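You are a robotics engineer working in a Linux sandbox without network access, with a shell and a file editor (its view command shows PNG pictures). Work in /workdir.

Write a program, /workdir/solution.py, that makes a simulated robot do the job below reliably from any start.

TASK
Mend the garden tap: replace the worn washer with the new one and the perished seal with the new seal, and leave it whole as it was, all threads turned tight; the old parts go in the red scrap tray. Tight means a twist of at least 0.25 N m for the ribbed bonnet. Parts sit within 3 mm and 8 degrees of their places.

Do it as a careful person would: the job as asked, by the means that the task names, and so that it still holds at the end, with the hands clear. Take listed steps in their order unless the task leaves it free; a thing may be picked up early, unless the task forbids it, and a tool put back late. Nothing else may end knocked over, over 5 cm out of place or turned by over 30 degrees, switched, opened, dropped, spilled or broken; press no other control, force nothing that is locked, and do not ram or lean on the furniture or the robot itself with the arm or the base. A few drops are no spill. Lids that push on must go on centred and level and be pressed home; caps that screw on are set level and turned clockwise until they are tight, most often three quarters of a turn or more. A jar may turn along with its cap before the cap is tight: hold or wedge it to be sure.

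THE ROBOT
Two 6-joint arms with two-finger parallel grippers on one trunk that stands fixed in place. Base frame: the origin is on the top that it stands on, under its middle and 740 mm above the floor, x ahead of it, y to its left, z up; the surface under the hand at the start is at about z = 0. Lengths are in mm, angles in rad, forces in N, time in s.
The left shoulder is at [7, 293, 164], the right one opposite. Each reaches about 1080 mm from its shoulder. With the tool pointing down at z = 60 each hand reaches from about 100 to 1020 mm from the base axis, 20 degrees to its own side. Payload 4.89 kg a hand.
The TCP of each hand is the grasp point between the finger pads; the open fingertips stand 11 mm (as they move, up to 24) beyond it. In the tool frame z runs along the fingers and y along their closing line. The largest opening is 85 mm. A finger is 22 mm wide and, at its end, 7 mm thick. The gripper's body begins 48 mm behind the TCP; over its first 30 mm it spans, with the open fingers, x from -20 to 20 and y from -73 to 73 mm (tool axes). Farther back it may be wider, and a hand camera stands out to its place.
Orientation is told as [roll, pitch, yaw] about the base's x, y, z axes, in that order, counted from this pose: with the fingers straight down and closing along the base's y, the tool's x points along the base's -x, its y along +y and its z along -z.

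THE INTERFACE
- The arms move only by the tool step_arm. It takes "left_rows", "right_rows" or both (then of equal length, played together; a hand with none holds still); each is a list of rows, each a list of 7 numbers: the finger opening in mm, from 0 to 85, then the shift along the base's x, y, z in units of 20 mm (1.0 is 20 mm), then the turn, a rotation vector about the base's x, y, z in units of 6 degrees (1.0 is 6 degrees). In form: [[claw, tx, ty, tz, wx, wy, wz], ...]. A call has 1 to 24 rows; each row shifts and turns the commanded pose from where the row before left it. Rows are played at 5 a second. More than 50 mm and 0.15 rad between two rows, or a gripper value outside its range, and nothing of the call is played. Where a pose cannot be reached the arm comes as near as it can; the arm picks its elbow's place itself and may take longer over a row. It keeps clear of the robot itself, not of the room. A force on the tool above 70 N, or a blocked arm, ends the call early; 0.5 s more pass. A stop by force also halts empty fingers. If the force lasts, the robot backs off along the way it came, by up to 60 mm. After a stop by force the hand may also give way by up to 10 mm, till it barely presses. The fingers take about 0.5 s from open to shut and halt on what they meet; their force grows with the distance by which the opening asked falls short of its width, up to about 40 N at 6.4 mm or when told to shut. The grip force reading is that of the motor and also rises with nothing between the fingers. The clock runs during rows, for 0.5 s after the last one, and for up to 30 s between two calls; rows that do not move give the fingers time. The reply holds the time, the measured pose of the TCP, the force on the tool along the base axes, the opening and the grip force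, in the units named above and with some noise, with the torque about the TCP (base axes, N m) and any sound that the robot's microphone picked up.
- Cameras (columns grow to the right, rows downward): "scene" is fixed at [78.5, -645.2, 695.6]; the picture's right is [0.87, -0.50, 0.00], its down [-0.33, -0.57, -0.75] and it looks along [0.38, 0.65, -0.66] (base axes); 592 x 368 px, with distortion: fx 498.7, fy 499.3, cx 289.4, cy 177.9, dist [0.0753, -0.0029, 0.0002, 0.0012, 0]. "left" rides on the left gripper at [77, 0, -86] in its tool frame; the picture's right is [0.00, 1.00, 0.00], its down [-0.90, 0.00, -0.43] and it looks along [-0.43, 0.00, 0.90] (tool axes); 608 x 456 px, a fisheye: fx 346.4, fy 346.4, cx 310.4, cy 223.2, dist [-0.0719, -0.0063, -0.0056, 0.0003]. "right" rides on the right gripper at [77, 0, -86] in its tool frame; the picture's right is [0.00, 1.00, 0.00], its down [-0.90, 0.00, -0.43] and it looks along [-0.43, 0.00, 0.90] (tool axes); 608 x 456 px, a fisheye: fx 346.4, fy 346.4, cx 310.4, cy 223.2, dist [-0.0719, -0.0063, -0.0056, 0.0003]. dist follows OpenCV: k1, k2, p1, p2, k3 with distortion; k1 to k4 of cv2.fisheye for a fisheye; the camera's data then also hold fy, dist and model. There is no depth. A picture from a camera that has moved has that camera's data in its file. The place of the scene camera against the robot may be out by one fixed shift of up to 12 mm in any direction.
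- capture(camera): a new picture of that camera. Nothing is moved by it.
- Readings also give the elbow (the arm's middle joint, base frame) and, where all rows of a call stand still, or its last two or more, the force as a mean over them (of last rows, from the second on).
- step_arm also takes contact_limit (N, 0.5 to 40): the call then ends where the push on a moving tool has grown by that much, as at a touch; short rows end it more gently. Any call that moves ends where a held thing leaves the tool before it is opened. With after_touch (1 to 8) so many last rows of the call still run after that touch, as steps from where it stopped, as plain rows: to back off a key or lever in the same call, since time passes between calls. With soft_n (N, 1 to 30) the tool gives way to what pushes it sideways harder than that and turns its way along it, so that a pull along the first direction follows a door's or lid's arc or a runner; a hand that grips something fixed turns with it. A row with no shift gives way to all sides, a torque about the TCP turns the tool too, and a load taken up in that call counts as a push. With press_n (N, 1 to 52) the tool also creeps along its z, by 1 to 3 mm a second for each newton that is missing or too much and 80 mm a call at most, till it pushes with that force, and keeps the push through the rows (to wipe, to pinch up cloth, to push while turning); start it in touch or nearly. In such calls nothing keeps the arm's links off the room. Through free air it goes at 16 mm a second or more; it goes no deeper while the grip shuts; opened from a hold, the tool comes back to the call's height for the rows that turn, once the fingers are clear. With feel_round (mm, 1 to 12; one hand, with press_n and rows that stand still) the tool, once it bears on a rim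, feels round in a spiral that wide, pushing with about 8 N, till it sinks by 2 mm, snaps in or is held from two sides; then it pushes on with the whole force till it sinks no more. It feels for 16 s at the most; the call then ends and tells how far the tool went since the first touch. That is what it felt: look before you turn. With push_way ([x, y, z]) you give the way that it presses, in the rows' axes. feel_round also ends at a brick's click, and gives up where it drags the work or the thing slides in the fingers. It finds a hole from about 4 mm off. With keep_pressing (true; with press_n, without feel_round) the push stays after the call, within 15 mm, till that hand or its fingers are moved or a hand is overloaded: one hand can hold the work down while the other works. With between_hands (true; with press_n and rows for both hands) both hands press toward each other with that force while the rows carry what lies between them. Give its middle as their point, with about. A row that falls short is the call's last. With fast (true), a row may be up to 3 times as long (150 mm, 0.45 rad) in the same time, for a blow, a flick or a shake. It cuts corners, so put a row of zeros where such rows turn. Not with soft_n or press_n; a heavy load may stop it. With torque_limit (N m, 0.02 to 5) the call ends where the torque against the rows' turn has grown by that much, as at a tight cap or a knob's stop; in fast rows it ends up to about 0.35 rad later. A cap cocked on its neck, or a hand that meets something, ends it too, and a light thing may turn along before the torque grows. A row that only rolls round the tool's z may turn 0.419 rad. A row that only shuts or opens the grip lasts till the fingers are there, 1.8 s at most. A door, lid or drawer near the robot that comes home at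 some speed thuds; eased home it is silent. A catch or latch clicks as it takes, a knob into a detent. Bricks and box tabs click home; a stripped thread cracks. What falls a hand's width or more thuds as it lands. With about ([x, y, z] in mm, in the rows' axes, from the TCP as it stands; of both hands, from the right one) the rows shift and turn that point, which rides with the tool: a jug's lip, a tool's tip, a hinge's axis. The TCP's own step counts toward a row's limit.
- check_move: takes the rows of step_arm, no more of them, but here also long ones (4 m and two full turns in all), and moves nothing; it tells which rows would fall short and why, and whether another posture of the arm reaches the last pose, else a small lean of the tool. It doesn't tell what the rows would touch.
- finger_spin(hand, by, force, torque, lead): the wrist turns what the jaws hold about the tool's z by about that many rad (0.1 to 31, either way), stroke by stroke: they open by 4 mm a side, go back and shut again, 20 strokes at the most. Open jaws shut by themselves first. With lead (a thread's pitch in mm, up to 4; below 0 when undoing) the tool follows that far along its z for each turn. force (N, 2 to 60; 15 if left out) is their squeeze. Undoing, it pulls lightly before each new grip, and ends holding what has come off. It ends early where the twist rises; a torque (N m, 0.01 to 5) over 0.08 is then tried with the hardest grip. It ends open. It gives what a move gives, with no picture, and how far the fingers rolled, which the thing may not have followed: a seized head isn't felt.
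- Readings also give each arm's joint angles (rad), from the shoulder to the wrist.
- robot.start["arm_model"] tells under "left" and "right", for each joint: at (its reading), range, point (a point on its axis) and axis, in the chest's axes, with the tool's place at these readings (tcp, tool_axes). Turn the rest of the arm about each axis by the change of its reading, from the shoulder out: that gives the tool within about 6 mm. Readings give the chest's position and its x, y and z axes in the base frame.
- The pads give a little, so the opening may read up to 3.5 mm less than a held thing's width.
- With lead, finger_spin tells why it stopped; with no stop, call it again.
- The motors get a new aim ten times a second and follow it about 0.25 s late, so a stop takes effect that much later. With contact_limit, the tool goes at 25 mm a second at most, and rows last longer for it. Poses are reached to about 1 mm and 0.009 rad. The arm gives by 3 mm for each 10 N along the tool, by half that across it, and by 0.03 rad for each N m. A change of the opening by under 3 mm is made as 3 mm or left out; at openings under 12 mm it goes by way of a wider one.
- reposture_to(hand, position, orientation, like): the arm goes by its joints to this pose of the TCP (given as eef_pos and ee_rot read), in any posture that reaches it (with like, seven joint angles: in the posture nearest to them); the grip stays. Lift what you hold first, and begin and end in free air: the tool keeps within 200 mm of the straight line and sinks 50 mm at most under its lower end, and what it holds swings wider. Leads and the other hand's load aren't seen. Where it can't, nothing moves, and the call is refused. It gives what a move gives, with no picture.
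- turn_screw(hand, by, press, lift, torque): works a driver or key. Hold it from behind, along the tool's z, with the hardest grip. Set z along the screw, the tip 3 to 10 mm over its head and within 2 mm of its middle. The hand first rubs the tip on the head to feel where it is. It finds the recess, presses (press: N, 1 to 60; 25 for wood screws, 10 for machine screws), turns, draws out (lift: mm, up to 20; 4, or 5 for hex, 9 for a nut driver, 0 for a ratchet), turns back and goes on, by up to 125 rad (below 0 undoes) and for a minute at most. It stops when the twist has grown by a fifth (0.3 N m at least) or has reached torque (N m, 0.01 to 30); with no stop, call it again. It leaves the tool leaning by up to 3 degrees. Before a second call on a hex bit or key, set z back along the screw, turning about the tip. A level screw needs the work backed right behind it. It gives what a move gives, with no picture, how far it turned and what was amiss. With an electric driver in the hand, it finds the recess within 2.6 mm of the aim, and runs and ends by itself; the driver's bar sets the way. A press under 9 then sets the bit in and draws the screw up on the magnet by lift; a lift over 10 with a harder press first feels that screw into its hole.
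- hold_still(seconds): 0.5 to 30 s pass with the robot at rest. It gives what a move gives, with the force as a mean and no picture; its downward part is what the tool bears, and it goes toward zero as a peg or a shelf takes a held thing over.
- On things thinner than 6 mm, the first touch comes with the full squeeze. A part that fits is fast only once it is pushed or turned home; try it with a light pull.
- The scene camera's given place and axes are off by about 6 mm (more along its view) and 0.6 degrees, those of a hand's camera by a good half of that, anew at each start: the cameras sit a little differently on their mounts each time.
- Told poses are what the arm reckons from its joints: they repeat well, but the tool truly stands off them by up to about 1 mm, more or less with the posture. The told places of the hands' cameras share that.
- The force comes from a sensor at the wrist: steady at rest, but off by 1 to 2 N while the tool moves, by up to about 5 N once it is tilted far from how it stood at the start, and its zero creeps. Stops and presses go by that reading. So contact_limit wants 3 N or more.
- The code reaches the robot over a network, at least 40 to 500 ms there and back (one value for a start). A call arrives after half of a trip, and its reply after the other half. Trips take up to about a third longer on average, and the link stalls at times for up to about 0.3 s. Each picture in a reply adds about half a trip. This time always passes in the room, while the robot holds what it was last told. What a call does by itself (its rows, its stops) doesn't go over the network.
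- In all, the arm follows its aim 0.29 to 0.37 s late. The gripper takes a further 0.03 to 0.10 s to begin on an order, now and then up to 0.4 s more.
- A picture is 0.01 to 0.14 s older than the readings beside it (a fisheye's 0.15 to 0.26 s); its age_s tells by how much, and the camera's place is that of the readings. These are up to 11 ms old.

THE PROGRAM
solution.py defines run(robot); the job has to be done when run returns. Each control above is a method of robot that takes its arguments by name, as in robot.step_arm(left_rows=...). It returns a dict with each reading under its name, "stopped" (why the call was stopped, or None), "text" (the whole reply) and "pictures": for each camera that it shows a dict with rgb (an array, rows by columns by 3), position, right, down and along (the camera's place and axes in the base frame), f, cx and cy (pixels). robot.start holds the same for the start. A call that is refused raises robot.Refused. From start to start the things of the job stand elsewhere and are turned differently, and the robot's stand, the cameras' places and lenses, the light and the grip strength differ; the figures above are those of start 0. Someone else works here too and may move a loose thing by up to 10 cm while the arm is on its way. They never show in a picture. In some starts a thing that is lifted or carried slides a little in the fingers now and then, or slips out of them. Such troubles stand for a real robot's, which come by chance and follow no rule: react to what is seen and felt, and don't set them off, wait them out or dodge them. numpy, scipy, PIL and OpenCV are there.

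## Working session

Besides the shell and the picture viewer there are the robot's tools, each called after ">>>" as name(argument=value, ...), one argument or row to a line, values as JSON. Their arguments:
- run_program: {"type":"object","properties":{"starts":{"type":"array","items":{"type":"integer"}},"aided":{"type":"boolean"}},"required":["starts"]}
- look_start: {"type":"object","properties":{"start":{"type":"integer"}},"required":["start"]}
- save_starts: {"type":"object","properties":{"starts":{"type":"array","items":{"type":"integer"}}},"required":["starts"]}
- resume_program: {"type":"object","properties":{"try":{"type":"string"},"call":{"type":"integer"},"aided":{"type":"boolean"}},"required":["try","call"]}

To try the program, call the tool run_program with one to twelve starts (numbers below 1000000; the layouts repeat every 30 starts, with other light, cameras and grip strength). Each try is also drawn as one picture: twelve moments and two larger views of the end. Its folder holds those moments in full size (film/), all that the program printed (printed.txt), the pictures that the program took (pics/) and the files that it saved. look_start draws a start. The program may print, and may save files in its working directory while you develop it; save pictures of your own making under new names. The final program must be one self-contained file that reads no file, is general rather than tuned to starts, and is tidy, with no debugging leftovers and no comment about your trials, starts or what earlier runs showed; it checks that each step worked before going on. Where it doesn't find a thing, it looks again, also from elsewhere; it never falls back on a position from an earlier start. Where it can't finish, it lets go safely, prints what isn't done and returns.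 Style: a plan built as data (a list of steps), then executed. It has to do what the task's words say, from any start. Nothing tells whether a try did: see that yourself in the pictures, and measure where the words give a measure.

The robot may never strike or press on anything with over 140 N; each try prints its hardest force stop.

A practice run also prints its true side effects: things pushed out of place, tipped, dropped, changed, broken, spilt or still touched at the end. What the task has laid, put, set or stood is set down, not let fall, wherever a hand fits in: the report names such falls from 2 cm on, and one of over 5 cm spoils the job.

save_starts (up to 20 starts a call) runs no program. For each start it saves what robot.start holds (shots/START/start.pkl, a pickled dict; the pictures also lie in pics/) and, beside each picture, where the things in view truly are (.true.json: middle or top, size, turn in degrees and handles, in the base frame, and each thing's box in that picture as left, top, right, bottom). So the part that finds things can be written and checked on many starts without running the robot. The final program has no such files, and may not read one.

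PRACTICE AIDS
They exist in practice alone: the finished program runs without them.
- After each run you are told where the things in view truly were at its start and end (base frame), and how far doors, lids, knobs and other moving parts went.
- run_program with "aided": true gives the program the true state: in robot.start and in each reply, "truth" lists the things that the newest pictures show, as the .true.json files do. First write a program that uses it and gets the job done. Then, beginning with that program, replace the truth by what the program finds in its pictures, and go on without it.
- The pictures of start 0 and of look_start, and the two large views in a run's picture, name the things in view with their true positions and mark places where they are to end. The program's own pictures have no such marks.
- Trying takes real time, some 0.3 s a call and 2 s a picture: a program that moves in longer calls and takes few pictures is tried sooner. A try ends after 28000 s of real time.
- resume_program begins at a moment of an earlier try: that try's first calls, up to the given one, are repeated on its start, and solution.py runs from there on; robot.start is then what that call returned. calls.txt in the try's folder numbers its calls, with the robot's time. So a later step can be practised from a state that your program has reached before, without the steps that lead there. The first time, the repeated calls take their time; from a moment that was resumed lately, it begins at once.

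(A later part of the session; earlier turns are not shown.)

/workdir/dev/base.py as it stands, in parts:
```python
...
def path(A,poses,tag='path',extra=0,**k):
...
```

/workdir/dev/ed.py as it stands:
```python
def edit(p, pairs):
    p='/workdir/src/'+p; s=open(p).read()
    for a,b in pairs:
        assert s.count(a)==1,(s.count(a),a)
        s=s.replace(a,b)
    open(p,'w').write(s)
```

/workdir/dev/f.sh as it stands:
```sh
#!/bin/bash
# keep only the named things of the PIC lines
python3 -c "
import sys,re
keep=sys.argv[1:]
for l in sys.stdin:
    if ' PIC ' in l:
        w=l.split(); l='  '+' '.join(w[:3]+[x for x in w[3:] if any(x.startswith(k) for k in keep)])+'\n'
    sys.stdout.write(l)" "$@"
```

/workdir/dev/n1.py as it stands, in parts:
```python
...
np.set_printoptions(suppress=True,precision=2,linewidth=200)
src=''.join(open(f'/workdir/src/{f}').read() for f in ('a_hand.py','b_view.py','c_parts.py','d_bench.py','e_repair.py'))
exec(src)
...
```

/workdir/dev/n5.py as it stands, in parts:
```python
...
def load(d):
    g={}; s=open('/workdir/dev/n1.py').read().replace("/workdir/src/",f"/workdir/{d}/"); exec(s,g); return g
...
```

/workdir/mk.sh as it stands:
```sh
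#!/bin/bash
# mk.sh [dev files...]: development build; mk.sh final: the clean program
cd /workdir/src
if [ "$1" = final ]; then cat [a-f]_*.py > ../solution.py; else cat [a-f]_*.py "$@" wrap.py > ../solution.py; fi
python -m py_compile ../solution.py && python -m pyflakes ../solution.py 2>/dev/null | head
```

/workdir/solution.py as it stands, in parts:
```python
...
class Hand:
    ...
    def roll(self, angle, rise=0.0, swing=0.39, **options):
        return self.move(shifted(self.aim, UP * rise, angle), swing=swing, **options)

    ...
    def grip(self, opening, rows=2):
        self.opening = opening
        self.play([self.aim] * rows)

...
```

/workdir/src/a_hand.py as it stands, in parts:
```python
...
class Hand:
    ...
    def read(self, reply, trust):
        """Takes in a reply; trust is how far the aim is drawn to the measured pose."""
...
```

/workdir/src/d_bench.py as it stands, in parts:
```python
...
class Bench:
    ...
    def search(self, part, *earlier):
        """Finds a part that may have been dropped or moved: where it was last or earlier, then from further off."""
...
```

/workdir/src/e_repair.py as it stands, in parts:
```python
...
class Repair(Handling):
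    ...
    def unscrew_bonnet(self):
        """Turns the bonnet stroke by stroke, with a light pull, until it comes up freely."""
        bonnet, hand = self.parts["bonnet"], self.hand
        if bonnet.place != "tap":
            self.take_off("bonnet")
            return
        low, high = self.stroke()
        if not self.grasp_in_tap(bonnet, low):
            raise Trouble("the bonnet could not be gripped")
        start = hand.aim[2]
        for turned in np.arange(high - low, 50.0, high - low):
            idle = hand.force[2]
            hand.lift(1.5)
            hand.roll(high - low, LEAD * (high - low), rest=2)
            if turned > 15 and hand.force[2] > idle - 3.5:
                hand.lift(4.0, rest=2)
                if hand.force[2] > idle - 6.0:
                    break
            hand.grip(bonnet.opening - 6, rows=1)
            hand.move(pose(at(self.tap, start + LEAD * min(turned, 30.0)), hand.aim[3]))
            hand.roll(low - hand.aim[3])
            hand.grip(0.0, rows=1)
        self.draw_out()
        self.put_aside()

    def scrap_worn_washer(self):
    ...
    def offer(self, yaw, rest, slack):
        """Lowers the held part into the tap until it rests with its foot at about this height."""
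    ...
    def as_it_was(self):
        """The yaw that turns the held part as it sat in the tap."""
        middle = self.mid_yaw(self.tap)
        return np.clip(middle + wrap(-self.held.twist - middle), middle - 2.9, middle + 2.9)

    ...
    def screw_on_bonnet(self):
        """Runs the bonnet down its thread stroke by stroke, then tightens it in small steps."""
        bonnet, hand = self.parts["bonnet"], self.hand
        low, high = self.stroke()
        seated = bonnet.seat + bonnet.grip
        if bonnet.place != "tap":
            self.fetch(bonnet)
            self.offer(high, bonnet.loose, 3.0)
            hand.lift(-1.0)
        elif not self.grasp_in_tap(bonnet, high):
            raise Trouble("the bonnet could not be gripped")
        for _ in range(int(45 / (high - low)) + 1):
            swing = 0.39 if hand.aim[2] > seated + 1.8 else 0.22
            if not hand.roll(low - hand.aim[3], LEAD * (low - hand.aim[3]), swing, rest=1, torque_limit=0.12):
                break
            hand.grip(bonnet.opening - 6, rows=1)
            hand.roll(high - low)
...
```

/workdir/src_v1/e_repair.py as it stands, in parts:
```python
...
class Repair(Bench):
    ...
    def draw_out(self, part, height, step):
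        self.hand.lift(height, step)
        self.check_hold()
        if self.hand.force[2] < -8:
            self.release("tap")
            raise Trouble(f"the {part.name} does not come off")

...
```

>>> run_program(
  starts=[511,514,517,520,523,526,529,532],
  aided=true,
)

```text
start 511: the program ran to its end; ended at 922 s after 592 calls; force stops 0; side effects: none; picture: runs/097_start511/film.png
truly, at the start (base frame, mm): new washer middle [309.0, -267.0, 16.0], turned 117.0 degrees; new seal middle [431.0, -147.0, 21.0], turned -117.0 degrees; brass spindle middle [268.0, -100.0, 125.0], turned -90.0 degrees; ribbed bonnet middle [268.0, -100.0, 110.0], turned -90.0 degrees; blue handwheel middle [268.0, -100.0, 152.0], turned -90.0 degrees; perished seal middle [268.0, -100.0, 90.0], turned -90.0 degrees; tap scrap top [288.0, 150.0, 4.0], turned -90.0 degrees; garden tap leaflet middle [636.0, -38.0, 133.0], turned -95.0 degrees; steel parts dish middle [648.0, -620.0, 21.0], turned -90.0 degrees; single bobbin block middle [431.0, -147.0, 11.0], turned -117.0 degrees; lid middle [678.0, 380.0, 153.0], turned -90.0 degrees
truly, at the end (base frame, mm): new washer middle [268.0, -100.0, 104.0], turned -153.0 degrees; new seal middle [268.0, -100.0, 90.0], turned 119.0 degrees; ribbed bonnet middle [268.0, -100.0, 110.0], turned -60.0 degrees; blue handwheel middle [267.0, -100.0, 152.0], turned -89.0 degrees; worn washer middle [286.0, 178.0, 20.0], turned -169.0 degrees; perished seal middle [289.0, 125.0, 6.0], turned -112.0 degrees; tap scrap top [288.0, 150.0, 4.0], turned -90.0 degrees; single bobbin block middle [431.0, -147.0, 11.0], turned -117.0 degrees; red scrap tray middle [288.0, 150.0, 11.0], turned -90.0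 degrees; garden tap leaflet middle [644.0, -39.0, 133.0], turned -94.0 degrees
unscrew the bonnet: DROPPED bonnet
put the worn washer in the scrap tray: DROPPED worn washer
put the perished seal in the scrap tray: DROPPED old seal
The tap is mended.

start 514: the program ran to its end; ended at 891 s after 520 calls; force stops 0; side effects: none; picture: runs/097_start514/film.png
truly, at the start (base frame, mm): new washer middle [242.0, -179.0, 16.0], turned -129.0 degrees; new seal middle [355.0, -220.0, 21.0], turned -68.0 degrees; brass spindle middle [268.0, -50.0, 125.0], turned -90.0 degrees; ribbed bonnet middle [268.0, -50.0, 110.0], turned -90.0 degrees; blue handwheel middle [268.0, -50.0, 152.0], turned -90.0 degrees; perished seal middle [268.0, -50.0, 90.0], turned -90.0 degrees; tap scrap top [288.0, 200.0, 4.0], turned -90.0 degrees; garden tap leaflet middle [596.0, 81.0, 133.0], turned -82.0 degrees; steel parts dish middle [648.0, -570.0, 21.0], turned -90.0 degrees
truly, at the end (base frame, mm): new washer middle [268.0, -50.0, 104.0], turned 125.0 degrees; new seal middle [268.0, -49.0, 90.0], turned 30.0 degrees; ribbed bonnet middle [268.0, -50.0, 110.0], turned -41.0 degrees; blue handwheel middle [267.0, -50.0, 152.0], turned -90.0 degrees; worn washer middle [288.0, 229.0, 20.0], turned 0.0 degrees; perished seal middle [289.0, 175.0, 6.0], turned -1.0 degrees; tap scrap top [288.0, 200.0, 4.0], turned -90.0 degrees; single bobbin block middle [355.0, -220.0, 11.0], turned -68.0 degrees; red scrap tray middle [288.0, 200.0, 11.0], turned -90.0 degrees; garden tap leaflet middle [599.0, 82.0, 133.0], turned -82.0 degrees
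put the perished seal in the scrap tray: DROPPED old seal
hang the new seal on the neck: DROPPED new seal
put in the new washer: DROPPED new washer
The tap is mended.

start 517: the program ran to its end; ended at 887 s after 512 calls; force stops 0; side effects: none; picture: runs/097_start517/film.png
truly, at the start (base frame, mm): new washer middle [237.0, -224.0, 16.0], turned 35.0 degrees; new seal middle [349.0, -84.0, 21.0], turned -97.0 degrees; ribbed bonnet middle [218.0, -50.0, 110.0], turned -90.0 degrees; blue handwheel middle [218.0, -50.0, 152.0], turned -90.0 degrees; perished seal middle [218.0, -50.0, 90.0], turned -90.0 degrees; tap scrap top [238.0, 200.0, 4.0], turned -90.0 degrees; garden tap leaflet middle [534.0, 54.0, 133.0], turned -95.0 degrees; single bobbin block middle [349.0, -84.0, 11.0], turned -97.0 degrees
truly, at the end (base frame, mm): new washer middle [218.0, -50.0, 104.0], turned 125.0 degrees; new seal middle [217.0, -51.0, 90.0], turned -178.0 degrees; ribbed bonnet middle [218.0, -50.0, 110.0], turned -60.0 degrees; blue handwheel middle [218.0, -51.0, 152.0], turned -90.0 degrees; worn washer middle [239.0, 228.0, 20.0], turned 5.0 degrees; perished seal middle [239.0, 175.0, 6.0], turned -114.0 degrees; tap scrap top [238.0, 200.0, 4.0], turned -90.0 degrees; single bobbin block middle [350.0, -85.0, 11.0], turned -92.0 degrees; red scrap tray middle [238.0, 200.0, 11.0], turned -90.0 degrees; garden tap leaflet middle [534.0, 54.0, 133.0], turned -95.0 degrees
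lift out the spindle: DROPPED spindle
put the worn washer in the scrap tray: DROPPED worn washer
put the perished seal in the scrap tray: DROPPED old seal
The tap is mended.

start 520: the program ran to its end; ended at 647 s after 404 calls; force stops 0; side effects: none; picture: runs/097_start520/film.png
truly, at the start (base frame, mm): new washer middle [179.0, -56.0, 16.0], turned 91.0 degrees; new seal middle [282.0, -223.0, 21.0], turned -98.0 degrees; brass spindle middle [268.0, -50.0, 125.0], turned -90.0 degrees; ribbed bonnet middle [268.0, -50.0, 110.0], turned -90.0 degrees; blue handwheel middle [268.0, -50.0, 152.0], turned -90.0 degrees; perished seal middle [268.0, -50.0, 90.0], turned -90.0 degrees; tap scrap top [288.0, 200.0, 4.0], turned -90.0 degrees; garden tap leaflet middle [524.0, -55.0, 133.0], turned -86.0 degrees; steel parts dish middle [648.0, -570.0, 21.0], turned -90.0 degrees; red scrap tray middle [288.0, 200.0, 11.0], turned -90.0 degrees
truly, at the end (base frame, mm): new washer middle [268.0, -49.0, 104.0], turned 31.0 degrees; new seal middle [268.0, -50.0, 90.0], turned -177.0 degrees; ribbed bonnet middle [268.0, -50.0, 110.0], turned -28.0 degrees; blue handwheel middle [268.0, -49.0, 152.0], turned -90.0 degrees; worn washer middle [287.0, 229.0, 20.0], turned 28.0 degrees; perished seal middle [289.0, 176.0, 6.0], turned 144.0 degrees; tap scrap top [288.0, 200.0, 4.0], turned -90.0 degrees; single bobbin block middle [281.0, -222.0, 11.0], turned -99.0 degrees; garden tap leaflet middle [525.0, -55.0, 133.0], turned -86.0 degrees; red scrap tray middle [288.0, 200.0, 11.0], turned -90.0 degrees
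unscrew the bonnet: DROPPED bonnet
put the worn washer in the scrap tray: DROPPED worn washer
put the perished seal in the scrap tray: DROPPED old seal
The tap is mended.

start 523: the program ran to its end; ended at 808 s after 494 calls; force stops 0; side effects: none; picture: runs/097_start523/film.png
truly, at the start (base frame, mm): new washer middle [353.0, -29.0, 16.0], turned 38.0 degrees; new seal middle [248.0, -195.0, 21.0], turned -92.0 degrees; ribbed bonnet middle [268.0, -50.0, 110.0], turned -90.0 degrees; blue handwheel middle [268.0, -50.0, 152.0], turned -90.0 degrees; perished seal middle [268.0, -50.0, 90.0], turned -90.0 degrees; tap scrap top [288.0, 200.0, 4.0], turned -90.0 degrees; garden tap leaflet middle [504.0, -183.0, 133.0], turned -93.0 degrees; red scrap tray middle [288.0, 200.0, 11.0], turned -90.0 degrees
truly, at the end (base frame, mm): new washer middle [268.0, -50.0, 104.0], turned -37.0 degrees; new seal middle [268.0, -49.0, 90.0], turned -60.0 degrees; ribbed bonnet middle [268.0, -50.0, 110.0], turned -52.0 degrees; blue handwheel middle [267.0, -50.0, 152.0], turned -90.0 degrees; worn washer middle [288.0, 229.0, 20.0], turned 0.0 degrees; perished seal middle [289.0, 175.0, 6.0], turned -131.0 degrees; tap scrap top [288.0, 200.0, 4.0], turned -90.0 degrees; single bobbin block middle [241.0, -200.0, 11.0], turned -92.0 degrees; garden tap leaflet middle [507.0, -184.0, 133.0], turned -93.0 degrees; red scrap tray middle [288.0, 200.0, 11.0], turned -90.0 degrees
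unscrew the bonnet: DROPPED bonnet
lift out the spindle: DROPPED spindle
put the perished seal in the scrap tray: DROPPED old seal
The tap is mended.

start 526: the program ran to its end; ended at 927 s after 559 calls; force stops 0; side effects: none; picture: runs/097_start526/film.png
truly, at the start (base frame, mm): new washer middle [284.0, -44.0, 16.0], turned 87.0 degrees; new seal middle [240.0, -174.0, 21.0], turned -127.0 degrees; ribbed bonnet middle [168.0, -50.0, 110.0], turned -90.0 degrees; blue handwheel middle [168.0, -50.0, 152.0], turned -90.0 degrees; perished seal middle [168.0, -50.0, 90.0], turned -90.0 degrees; tap scrap top [188.0, 200.0, 4.0], turned -90.0 degrees; lid middle [578.0, 430.0, 153.0], turned -90.0 degrees; garden tap leaflet middle [503.0, -80.0, 133.0], turned -83.0 degrees; penetrating oil can middle [578.0, 430.0, 81.0], turned -90.0 degrees; steel parts dish middle [548.0, -570.0, 21.0], turned -90.0 degrees
truly, at the end (base frame, mm): new washer middle [168.0, -50.0, 104.0], turned 0.0 degrees; new seal middle [168.0, -50.0, 90.0], turned 156.0 degrees; ribbed bonnet middle [168.0, -50.0, 110.0], turned -42.0 degrees; blue handwheel middle [167.0, -50.0, 152.0], turned -90.0 degrees; worn washer middle [187.0, 229.0, 20.0], turned -171.0 degrees; perished seal middle [188.0, 173.0, 6.0], turned 121.0 degrees; tap scrap top [188.0, 200.0, 4.0], turned -90.0 degrees; single bobbin block middle [245.0, -176.0, 11.0], turned -127.0 degrees; red scrap tray middle [188.0, 200.0, 11.0], turned -90.0 degrees; garden tap leaflet middle [504.0, -80.0, 133.0], turned -83.0 degrees
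lift out the spindle: DROPPED spindle
put the worn washer in the scrap tray: DROPPED worn washer
put in the new washer: DROPPED new washer
The tap is mended.

start 529: the program ran to its end; ended at 1045 s after 649 calls; force stops 0; side effects: none; picture: runs/097_start529/film.png
truly, at the start (base frame, mm): new washer middle [369.0, -114.0, 16.0], turned -168.0 degrees; new seal middle [321.0, -332.0, 21.0], turned -97.0 degrees; ribbed bonnet middle [268.0, -150.0, 110.0], turned -90.0 degrees; blue handwheel middle [268.0, -150.0, 152.0], turned -90.0 degrees; perished seal middle [268.0, -150.0, 90.0], turned -90.0 degrees; tap scrap top [288.0, 100.0, 4.0], turned -90.0 degrees; garden tap leaflet middle [556.0, -256.0, 133.0], turned -99.0 degrees
truly, at the end (base frame, mm): new washer middle [268.0, -150.0, 104.0], turned -52.0 degrees; new seal middle [268.0, -150.0, 90.0], turned 21.0 degrees; ribbed bonnet middle [268.0, -150.0, 110.0], turned 177.0 degrees; blue handwheel middle [268.0, -150.0, 152.0], turned -90.0 degrees; worn washer middle [290.0, 129.0, 20.0], turned 158.0 degrees; perished seal middle [289.0, 74.0, 6.0], turned 106.0 degrees; tap scrap top [288.0, 100.0, 4.0], turned -90.0 degrees; single bobbin block middle [320.0, -332.0, 11.0], turned -97.0 degrees; garden tap leaflet middle [556.0, -256.0, 133.0], turned -99.0 degrees; red scrap tray middle [288.0, 100.0, 11.0], turned -90.0 degrees
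lift out the spindle: DROPPED spindle
put the worn washer in the scrap tray: DROPPED worn washer
put in the new washer: DROPPED new washer
put in the new washer: the new washer slipped out of the fingers
put in the new washer: the new washer slipped out of the fingers
The tap is mended.

start 532: the program ran to its end; ended at 1155 s after 707 calls; force stops 0; side effects: none; picture: runs/097_start532/film.png
truly, at the start (base frame, mm): new washer middle [170.0, -126.0, 16.0], turned -101.0 degrees; new seal middle [381.0, -221.0, 21.0], turned -103.0 degrees; brass spindle middle [268.0, -150.0, 125.0], turned -90.0 degrees; ribbed bonnet middle [268.0, -150.0, 110.0], turned -90.0 degrees; blue handwheel middle [268.0, -150.0, 152.0], turned -90.0 degrees; perished seal middle [268.0, -150.0, 90.0], turned -90.0 degrees; tap scrap top [288.0, 100.0, 4.0], turned -90.0 degrees; garden tap leaflet middle [552.0, -155.0, 133.0], turned -90.0 degrees; single bobbin block middle [381.0, -221.0, 11.0], turned -103.0 degrees; steel parts dish middle [648.0, -670.0, 21.0], turned -90.0 degrees; lid middle [678.0, 330.0, 153.0], turned -90.0 degrees
truly, at the end (base frame, mm): new washer middle [268.0, -149.0, 104.0], turned -3.0 degrees; new seal middle [269.0, -150.0, 90.0], turned -176.0 degrees; ribbed bonnet middle [268.0, -150.0, 110.0], turned -67.0 degrees; blue handwheel middle [268.0, -150.0, 152.0], turned -90.0 degrees; worn washer middle [288.0, 129.0, 20.0], turned -59.0 degrees; perished seal middle [288.0, 74.0, 6.0], turned 120.0 degrees; tap scrap top [288.0, 100.0, 4.0], turned -90.0 degrees; single bobbin block middle [385.0, -219.0, 11.0], turned -102.0 degrees; garden tap leaflet middle [553.0, -155.0, 133.0], turned -90.0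 degrees; red scrap tray middle [288.0, 100.0, 11.0], turned -90.0 degrees
lift out the spindle: DROPPED spindle
put the worn washer in the scrap tray: DROPPED worn washer
put in the new washer: DROPPED new washer
The tap is mended.
```

```bash
cd /workdir; for r in runs/097_*; do echo -n "$r "; awk '/^> screw_on_bonnet/{f=1} /^STATE after screw_on/{f=0} f' $r/log.txt | grep -B4 "^> release" | grep -o "Tz [-0-9.]*" | tail -4 | tr '\n' ' '; echo; done; awk '/^> screw_on_bonnet/{f=1} /^STATE after screw_on/{f=0} f' runs/097_start529/log.txt | grep -v check | dev/f.sh bonnet | cut -c1-190 | tail -48
```

```text
runs/097_start511 Tz -0.01 Tz 0.39 Tz 0.65 Tz 0.61 
runs/097_start514 Tz -0.02 Tz 0.12 Tz 0.44 Tz 0.56 
runs/097_start517 Tz 0.05 Tz -0.03 Tz 0.5 Tz 0.74 
runs/097_start520 Tz 0.01 Tz 0.42 Tz 0.72 Tz 0.76 
runs/097_start523 Tz 0.01 Tz 0.11 Tz 0.63 Tz 0.69 
runs/097_start526 Tz -0.01 Tz -0.09 Tz 0.6 Tz 0.68 
runs/097_start529 Tz 0.01 Tz 0.09 Tz 0.69 Tz 0.52 
runs/097_start532 Tz -0.03 Tz -0.33 Tz 0.52 Tz 0.68 
< locate ['View', 'View', 'View']
> pick_up ['bonnet'] {'just_seen': True}
> choose  
< choose [338.26, -145.02, 24.6, 3.14, 0.0, 0.0]
  #589 step12 t926 [337.5, -144.6, 104.6] [0.002, -0.002, -3.138] F [0.7, -0.5, 0.9] Tz 0.0 w 56.3  
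> sight ['bonnet'] 
  #590 PIC 95 bonnet[337,-144,19]
< sight True
   AT bonnet bench [ 337.43 -145.18   18.5 ] tilt 0 way 0 [sc 0.98 al 0.98 seen 0.99 ov 0.91]
  #591 step2 t927 [337.2, -145.5, 72.5] [0.0, -0.002, -3.138] F [0.5, -0.2, 1.2] Tz 0.02 w 56.3  
  #592 step12 t930 [337.9, -144.8, 24.8] [-0.003, 0.0, 3.138] F [0.6, -0.7, 1.3] Tz 0.02 w 56.3 {'contact_limit': 4.0} 
> grasp ['bonnet'] 
  #593 step2 t932 [338.0, -144.8, 24.9] [-0.003, 0.002, 3.138] F [0.5, -0.7, 1.1] Tz 0.02 w 38.0  
< grasp True
< pick_up True
> offer [3.08, 99.9, 3.0] 
  #594 step9 t934 [269.2, -150.8, 186.1] [-0.004, 0.005, 3.082] F [0.8, -0.5, 0.2] Tz 0.02 w 38.0  
  #595 step2 t936 [269.8, -149.7, 185.8] [-0.004, 0.005, 3.082] F [1.3, -0.4, 0.4] Tz 0.02 w 38.0  
  #596 step2 t937 [269.8, -149.8, 185.8] [-0.004, 0.005, 3.082] F [1.1, -0.6, 0.1] Tz 0.01 w 38.0  
  #597 step20 t941 [268.4, -150.4, 124.6] [-0.002, 0.003, 3.084] F [0.8, -0.6, 1.4] Tz 0.02 w 38.0 {'contact_limit': 4.0} ['stopped in row 17 (right hand): the force on the tool changed by a
  #598 step1 t942 [268.4, -150.4, 124.6] [-0.002, 0.004, 3.077] F [0.1, -1.0, 3.9] Tz 0.01 w 38.0  
  #599 step15 t947 [268.3, -149.8, 122.9] [0.0, 0.001, -2.122] F [-2.1, 1.9, 1.4] Tz 0.06 w 38.0 {'torque_limit': 0.12} 
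  #600 step1 t948 [269.2, -150.5, 121.7] [-0.002, 0.001, -2.122] F [0.5, -0.6, 1.2] Tz 0.01 w 49.9  
  #601 step14 t952 [268.9, -150.3, 122.0] [-0.004, 0.002, 3.075] F [0.7, -1.0, 0.8] Tz 0.0 w 49.9  
  #602 step1 t954 [268.9, -150.5, 122.1] [0.0, 0.002, 3.077] F [0.3, -0.6, 1.0] Tz 0.03 w 38.0  
  #603 step15 t959 [268.2, -149.9, 120.5] [0.0, 0.002, -2.126] F [-1.9, 1.5, 1.0] Tz 0.05 w 38.0 {'torque_limit': 0.12} 
  #604 step1 t960 [269.1, -150.5, 120.5] [0.0, 0.002, -2.126] F [0.4, -0.5, 0.8] Tz 0.01 w 49.9  
  #605 step14 t964 [268.9, -150.2, 120.5] [-0.002, 0.004, 3.077] F [0.1, -0.1, 1.0] Tz 0.01 w 49.9  
  #606 step1 t966 [268.9, -150.5, 120.7] [0.0, 0.004, 3.077] F [0.3, -0.3, 1.1] Tz 0.02 w 38.0  
  #607 step15 t970 [268.2, -149.8, 118.9] [0.002, 0.002, -2.13] F [-2.1, 1.7, 0.7] Tz 0.05 w 38.0 {'torque_limit': 0.12} 
  #608 step1 t971 [269.2, -150.5, 119.8] [0.002, 0.001, -2.123] F [0.6, 0.0, 0.6] Tz 0.01 w 49.9  
  #609 step14 t974 [269.1, -150.3, 119.5] [0.0, 0.003, 3.074] F [0.7, -0.5, 0.9] Tz 0.02 w 49.9  
  #610 step1 t976 [269.1, -150.5, 119.7] [0.0, 0.003, 3.074] F [0.5, -1.0, 1.4] Tz 0.02 w 38.0  
  #611 step24 t982 [268.4, -150.0, 118.1] [0.002, 0.002, -2.126] F [-3.6, 1.4, 3.4] Tz 0.05 w 38.0 {'torque_limit': 0.12} 
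  #612 step1 t983 [268.4, -149.9, 118.1] [0.0, 0.002, -2.129] F [-3.3, -0.5, 4.7] Tz -0.03 w 38.0 {'torque_limit': 0.12} 
  #613 step1 t984 [268.4, -149.9, 118.0] [0.0, 0.002, -2.131] F [0.5, -0.7, 0.7] Tz 0.01 w 49.9  
  #614 step14 t988 [268.8, -149.9, 116.6] [-0.002, 0.002, 3.079] F [0.5, -0.4, 0.5] Tz 0.01 w 49.9  
  #615 step1 t990 [268.9, -150.5, 117.1] [0.002, 0.004, 3.079] F [-0.3, -0.9, 1.7] Tz 0.04 w 38.0  
  #616 step24 t994 [267.8, -149.8, 115.2] [-0.002, 0.0, -1.087] F [-0.8, -0.8, 1.6] Tz -0.48 w 37.7 {'torque_limit': 0.12} ['stopped in row 21 (right hand): the torque grew by the amount ask
  #617 step1 t996 [267.8, -149.8, 115.2] [-0.002, 0.0, -1.086] F [0.5, -0.2, 0.9] Tz 0.02 w 49.9  
  #618 step1 t997 [268.5, -150.6, 117.4] [-0.004, 0.0, -1.077] F [0.9, -0.5, 0.7] Tz 0.0 w 49.9  
  #619 step2 t998 [268.5, -150.6, 117.4] [-0.003, 0.0, -0.606] F [0.4, -0.2, 0.8] Tz 0.01 w 49.9  
  #620 step2 t1000 [268.4, -150.8, 117.5] [-0.002, 0.0, -0.602] F [-0.3, -3.0, 0.8] Tz 0.09 w 38.0  
  #621 step1 t1002 [268.5, -150.9, 117.4] [-0.004, 0.0, -0.635] F [-1.1, -4.8, 1.3] Tz 0.69 w 38.0  
  #622 step1 t1003 [268.5, -151.0, 117.3] [0.0, 0.0, -0.691] F [-2.6, -6.0, 1.5] Tz 0.52 w 38.3  
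> release ['tap'] 
  #623 step2 t1005 [268.5, -151.0, 117.3] [-0.002, 0.0, -0.691] F [0.2, -0.3, 0.4] Tz 0.0 w 56.8  
  #624 step5 t1007 [268.7, -150.3, 161.8] [-0.002, 0.0, -0.71] F [0.6, -0.4, 0.4] Tz 0.01 w 56.8  
```

View /workdir/runs/097_start529/film.png

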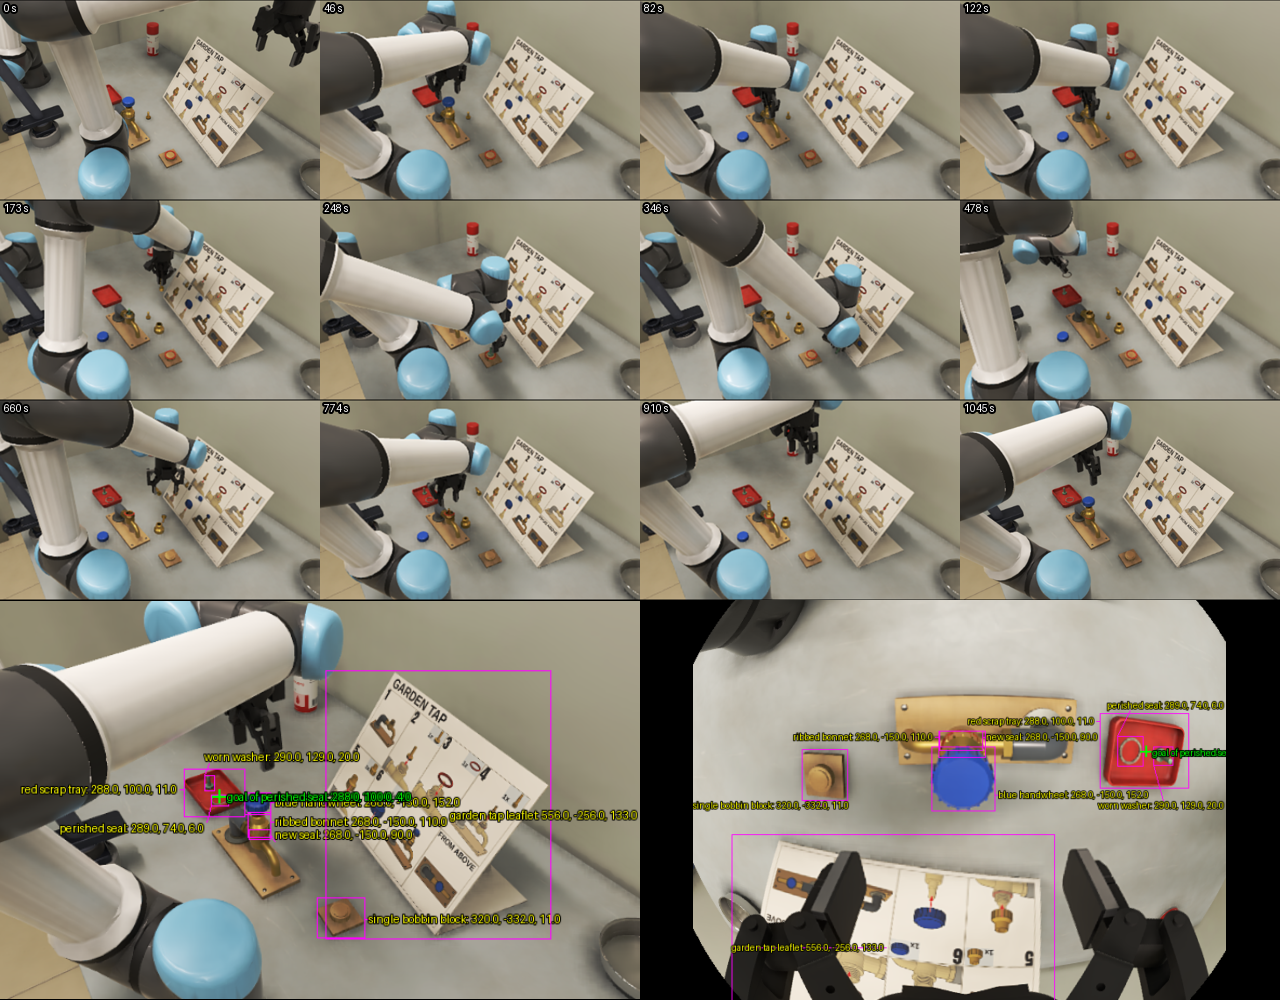

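```bash
cd /workdir && cat > dev/n6.py <<'E'
import glob,re,pickle,numpy as np
w=lambda a:(a+180)%360-180
def turn(run,k):
    T=[t for t in pickle.load(open(f'{run}/p{k:03d}.pkl','rb'))['truth'] or [] if t['name']=='ribbed bonnet']
    return T[0] if T else None
FIN={511:-60,514:-41,517:-60,520:-28,523:-52,526:-42,529:177,532:-67,480:-58}
for run in sorted(glob.glob('runs/097_*')+glob.glob('runs/090_start480')):
    L=open(run+'/log.txt').read().split('> screw_on_bonnet')[-1]
    pre,post=L.split('> offer',1)
    k=int(re.findall(r'PIC (\d+)',pre)[-1]); t=turn(run,k)
    pick=float(re.findall(r'\] \[[-\d.]+, [-\d.]+, ([-\d.]+)\] F',pre)[-1]); off=float(post.split('[')[1].split(',')[0])
    key=[x for x in t if 'turn' in x][0]
    a=w(t[key]+np.degrees(off-pick)); s=int(run[-3:])
    print(run[-3:],'on bench',t[key],'pick',round(np.degrees(pick)),'offer',round(np.degrees(off)),'set on at',round(a),'final',FIN[s],'diff',round(w(FIN[s]-a)))
E
python dev/n6.py
```

```text
Traceback (most recent call last):
  File "/workdir/dev/n6.py", line 12, in <module>
    key=[x for x in t if 'turn' in x][0]
        ~~~~~~~~~~~~~~~~~~~~~~~~~~~~~^^^
IndexError: list index out of range
```

```bash
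cd /workdir && python - <<'E'
import pickle
print(pickle.load(open('runs/097_start529/p095.pkl','rb'))['truth'][:3])
E
```

```text
[{'name': 'new washer', 'centre': [268.0, -150.0, 104.0], 'size': [19.0, 19.0, 32.0], 'yaw': -52.0, 'tilt': 0, 'foot_top_z': [88.0, 121.0]}, {'name': 'new seal', 'centre': [268.0, -150.0, 90.0], 'size': [37.0, 37.0, 4.0], 'yaw': 22.0, 'tilt': 0, 'foot_top_z': [88.0, 92.0]}, {'name': 'brass spindle', 'centre': [268.0, -149.0, 125.0], 'size': [20.0, 20.0, 60.0], 'yaw': -75.0, 'tilt': 0, 'foot_top_z': [95.0, 155.0]}]
```

```bash
cd /workdir && sed -i "s/key=\[x for x in t if 'turn' in x\]\[0\]/key='yaw'/" dev/n6.py && python dev/n6.py
```

```text
480 on bench 160.0 pick 45 offer 190 set on at -55 final -58 diff -3
511 on bench 147.0 pick 30 offer 183 set on at -60 final -60 diff 0Traceback (most recent call last):
  File "/workdir/dev/n6.py", line 13, in <module>
    a=w(t[key]+np.degrees(off-pick)); s=int(run[-3:])
        ~^^^^^
TypeError: 'NoneType' object is not subscriptable
```

```bash
cd /workdir && cat > dev/n7.py <<'E'
import glob,re,pickle,numpy as np,os
w=lambda a:(a+180)%360-180
def truth(run,k):
    f=f'{run}/p{k:03d}.pkl'
    T=[t for t in pickle.load(open(f,'rb'))['truth'] or [] if t['name']=='ribbed bonnet'] if os.path.exists(f) else []
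    return T[0] if T else None
for run in sorted(glob.glob('runs/097_*')+glob.glob('runs/090_*')+glob.glob('runs/086_*')+glob.glob('runs/069_*')):
    if not os.path.exists(run+'/log.txt'): continue
    L=open(run+'/log.txt').read()
    if '> unscrew_bonnet' not in L: continue
    U=L.split('> unscrew_bonnet')[1]
    m=re.search(r'< stroke \[([-\d.]+), ([-\d.]+)\]',U)
    if not m or '> draw_out' not in U: continue
    pre,post=U.split('> draw_out',1)
    n=len(re.findall(r'step1[5-7] ',pre.split('< grasp True')[1]))
    pics=re.findall(r'#\d+ step\d+ t\d+ \[[^]]*\] \[[-\d.]+, [-\d.]+, ([-\d.]+)\][^\n]*\n  #\d+ PIC (\d+)',post)
    if not pics: continue
    yaw,k=float(pics[0][0]),int(pics[0][1]); t=truth(run,k)
    if not t or t['centre'][2]<100: continue
    lo,hi=float(m[1]),float(m[2])
    print(run[-12:],n,'error',round(w(t['yaw']-(-90+np.degrees(n*5.2-hi+yaw)))))
E
python dev/n7.py
```

```text
069_start331 5 error 1
069_start332 5 error -1
069_start336 5 error -2
069_start337 5 error 1
069_start340 5 error -1
069_start342 5 error -5
069_start343 5 error 0
069_start345 5 error 4
069_start346 5 error -1
069_start353 5 error -3
086_start450 5 error -2
086_start453 5 error 1
086_start456 5 error -2
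086_start459 5 error -2
086_start463 5 error -1
086_start466 5 error -1
086_start469 5 error 4
086_start471 5 error 0
090_start480 5 error 0
090_start497 5 error -3
097_start514 5 error 0
097_start517 5 error -5
097_start526 5 error -1
097_start529 5 error 7
097_start532 5 error 5
```

```bash
cd /workdir && python - <<'E'
exec(open('/workdir/dev/ed.py').read())
edit('e_repair.py',[
('''            hand.roll(low - hand.aim[3])
            hand.grip(0.0, rows=1)
        self.draw_out()
''','''            hand.roll(low - hand.aim[3])
            hand.grip(0.0, rows=1)
            bonnet.twist += high - low
        self.draw_out()
'''),
('''            self.offer(high, bonnet.loose, 3.0)
''','''            self.offer(np.clip(self.as_it_was(), min(low + 2, high), high), bonnet.loose, 3.0)
'''),
])
E
./mk.sh final; awk 'length>120' solution.py; diff final_v5.py solution.py; cp solution.py final_v6.py; rm -rf src_v6; cp -r src src_v6
```

```text
16c16
< LEVEL = (AHEAD, LEFT)
---
> LEVEL, ANY_WAY = (AHEAD, LEFT), (AHEAD, LEFT, UP)
870,871c870,876
<         if self.hand.aim[2] < self.cruise():
<             self.go(at_height(self.hand.aim, self.cruise()), rest=0)
---
>         """Goes up to the cruising height; where the arm is too folded for that, the hand straightens on the way."""
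>         goal = at_height(self.hand.aim, self.cruise())
>         if self.hand.aim[2] < goal[2] and np.hypot(*goal[4:]) > 0.2 and not self.hand.reaches(goal):
>             self.hand.move(pose(goal[:3], goal[3], self.lean_at(goal[:3])), step=15.0)
>             self.check_hold()
>         elif self.hand.aim[2] < goal[2]:
>             self.go(goal, rest=0)
909c914
<         """Close views of a spot from up to three sides."""
---
>         """Close views of a spot from up to three sides; if only one side is free, from three places there."""
917a923,924
>         if len(goals) == 1:
>             goals = np.array([shifted(goals[0], 60 * abs(side) * unit(goals[0, 3] + 2 * side)) for side in (-1, 0, 1)])
924c931
<     def on_bench(self, view, spot):
---
>     def on_bench(self, view, spot, margin=0.0):
927c934
<             return sample(self.room, spot)[0] > 0 or np.mean(view.shows("bare", spot + 45 * ROUND)) > 0.6
---
>             return sample(self.room, spot)[0] > margin or np.mean(view.shows("bare", spot + 45 * ROUND)) > 0.6
929c936
<         return sample(self.room, sight[(sight[:, 2] < LEAFLET_TOP) & (sight[:, 0] >= self.tap[0])]).min() > 0
---
>         return sample(self.room, sight[(sight[:, 2] < LEAFLET_TOP) & (sight[:, 0] >= self.tap[0])]).min() > margin
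935c942,943
<             middle, radius = cv2.minEnclosingCircle(np.float32(view.on_level(outline, perch + 12)[:, :2]))
---
>             rim = view.on_level(outline, perch + 12)
>             middle, radius = cv2.minEnclosingCircle(np.float32(rim[:, :2]))
939,940c947,949
<             if fits and apart(middle, view.origin) < 450 and self.on_bench(view, at(middle, 0.0)):
<                 spots.append(at(middle, 0.0))
---
>             spot, front = at(middle, 0.0), at(rim[np.argmax(sample(self.room, rim))], 0.0)   # it may lean on something
>             if fits and apart(spot, view.origin) < 450 and (self.on_bench(view, spot) or self.on_bench(view, front, 8)):
>                 spots.append(spot)
956,962c965,971
<         if isinstance(shape, Ring) or perch or fit.overlap < 0.7:
<             fit = Fit(views, shape, fit.foot, fit.axis, (*LEVEL, UP), (*LEVEL, UP), hidden, blurs=(5.0, 3.0, 1.5))
<         else:
<             fit = Fit(views, shape, fit.foot, fit.axis, LEVEL, (UP,), hidden, blurs=(2.0, 1.2))
<         if isinstance(shape, Ring) and floor == BOARD_TOP:   # seen from one side only, it may seem aslant
<             flat = Fit(views, shape, at(fit.foot, BOARD_TOP + shape.cord), hidden=hidden, blurs=(5.0, 2.5, 1.5))
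<             fit = flat if flat.overlap > fit.overlap - 0.15 else fit
---
>         resting, fit = fit, Fit(views, shape, fit.foot, fit.axis, ANY_WAY, ANY_WAY, hidden, blurs=(5.0, 3.0, 1.5))
>         if isinstance(shape, Lathe) and not perch:
>             resting = Fit(views, shape, resting.foot, resting.axis, LEVEL, (UP,), hidden, blurs=(2.0, 1.2))
>             fit = resting if resting.overlap > max(fit.overlap - 0.2 / len(views), 0.7) else fit
>         elif floor < BOBBIN_TOP:   # seen from one side only, a flat ring may seem aslant
>             resting = Fit(views, shape, at(fit.foot, floor + shape.cord), hidden=hidden, blurs=(5.0, 2.5, 1.5))
>             fit = resting if resting.overlap > fit.overlap - (0.15 if floor == BOARD_TOP else 0.05) else fit
1110a1120
>             self.rise()
1165a1176
>         self.rise()
1412a1424
>             bonnet.twist += high - low
1445c1457
<             fits.append(Fit(views, seal.shape, foot, axis, (*LEVEL, UP), LEVEL, neck, blurs=(5.0, 2.5, 1.5)))
---
>             fits.append(Fit(views, seal.shape, foot, axis, ANY_WAY, LEVEL, neck, blurs=(5.0, 2.5, 1.5)))
1690c1702
<             self.offer(high, bonnet.loose, 3.0)
---
>             self.offer(np.clip(self.as_it_was(), min(low + 2, high), high), bonnet.loose, 3.0)
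```

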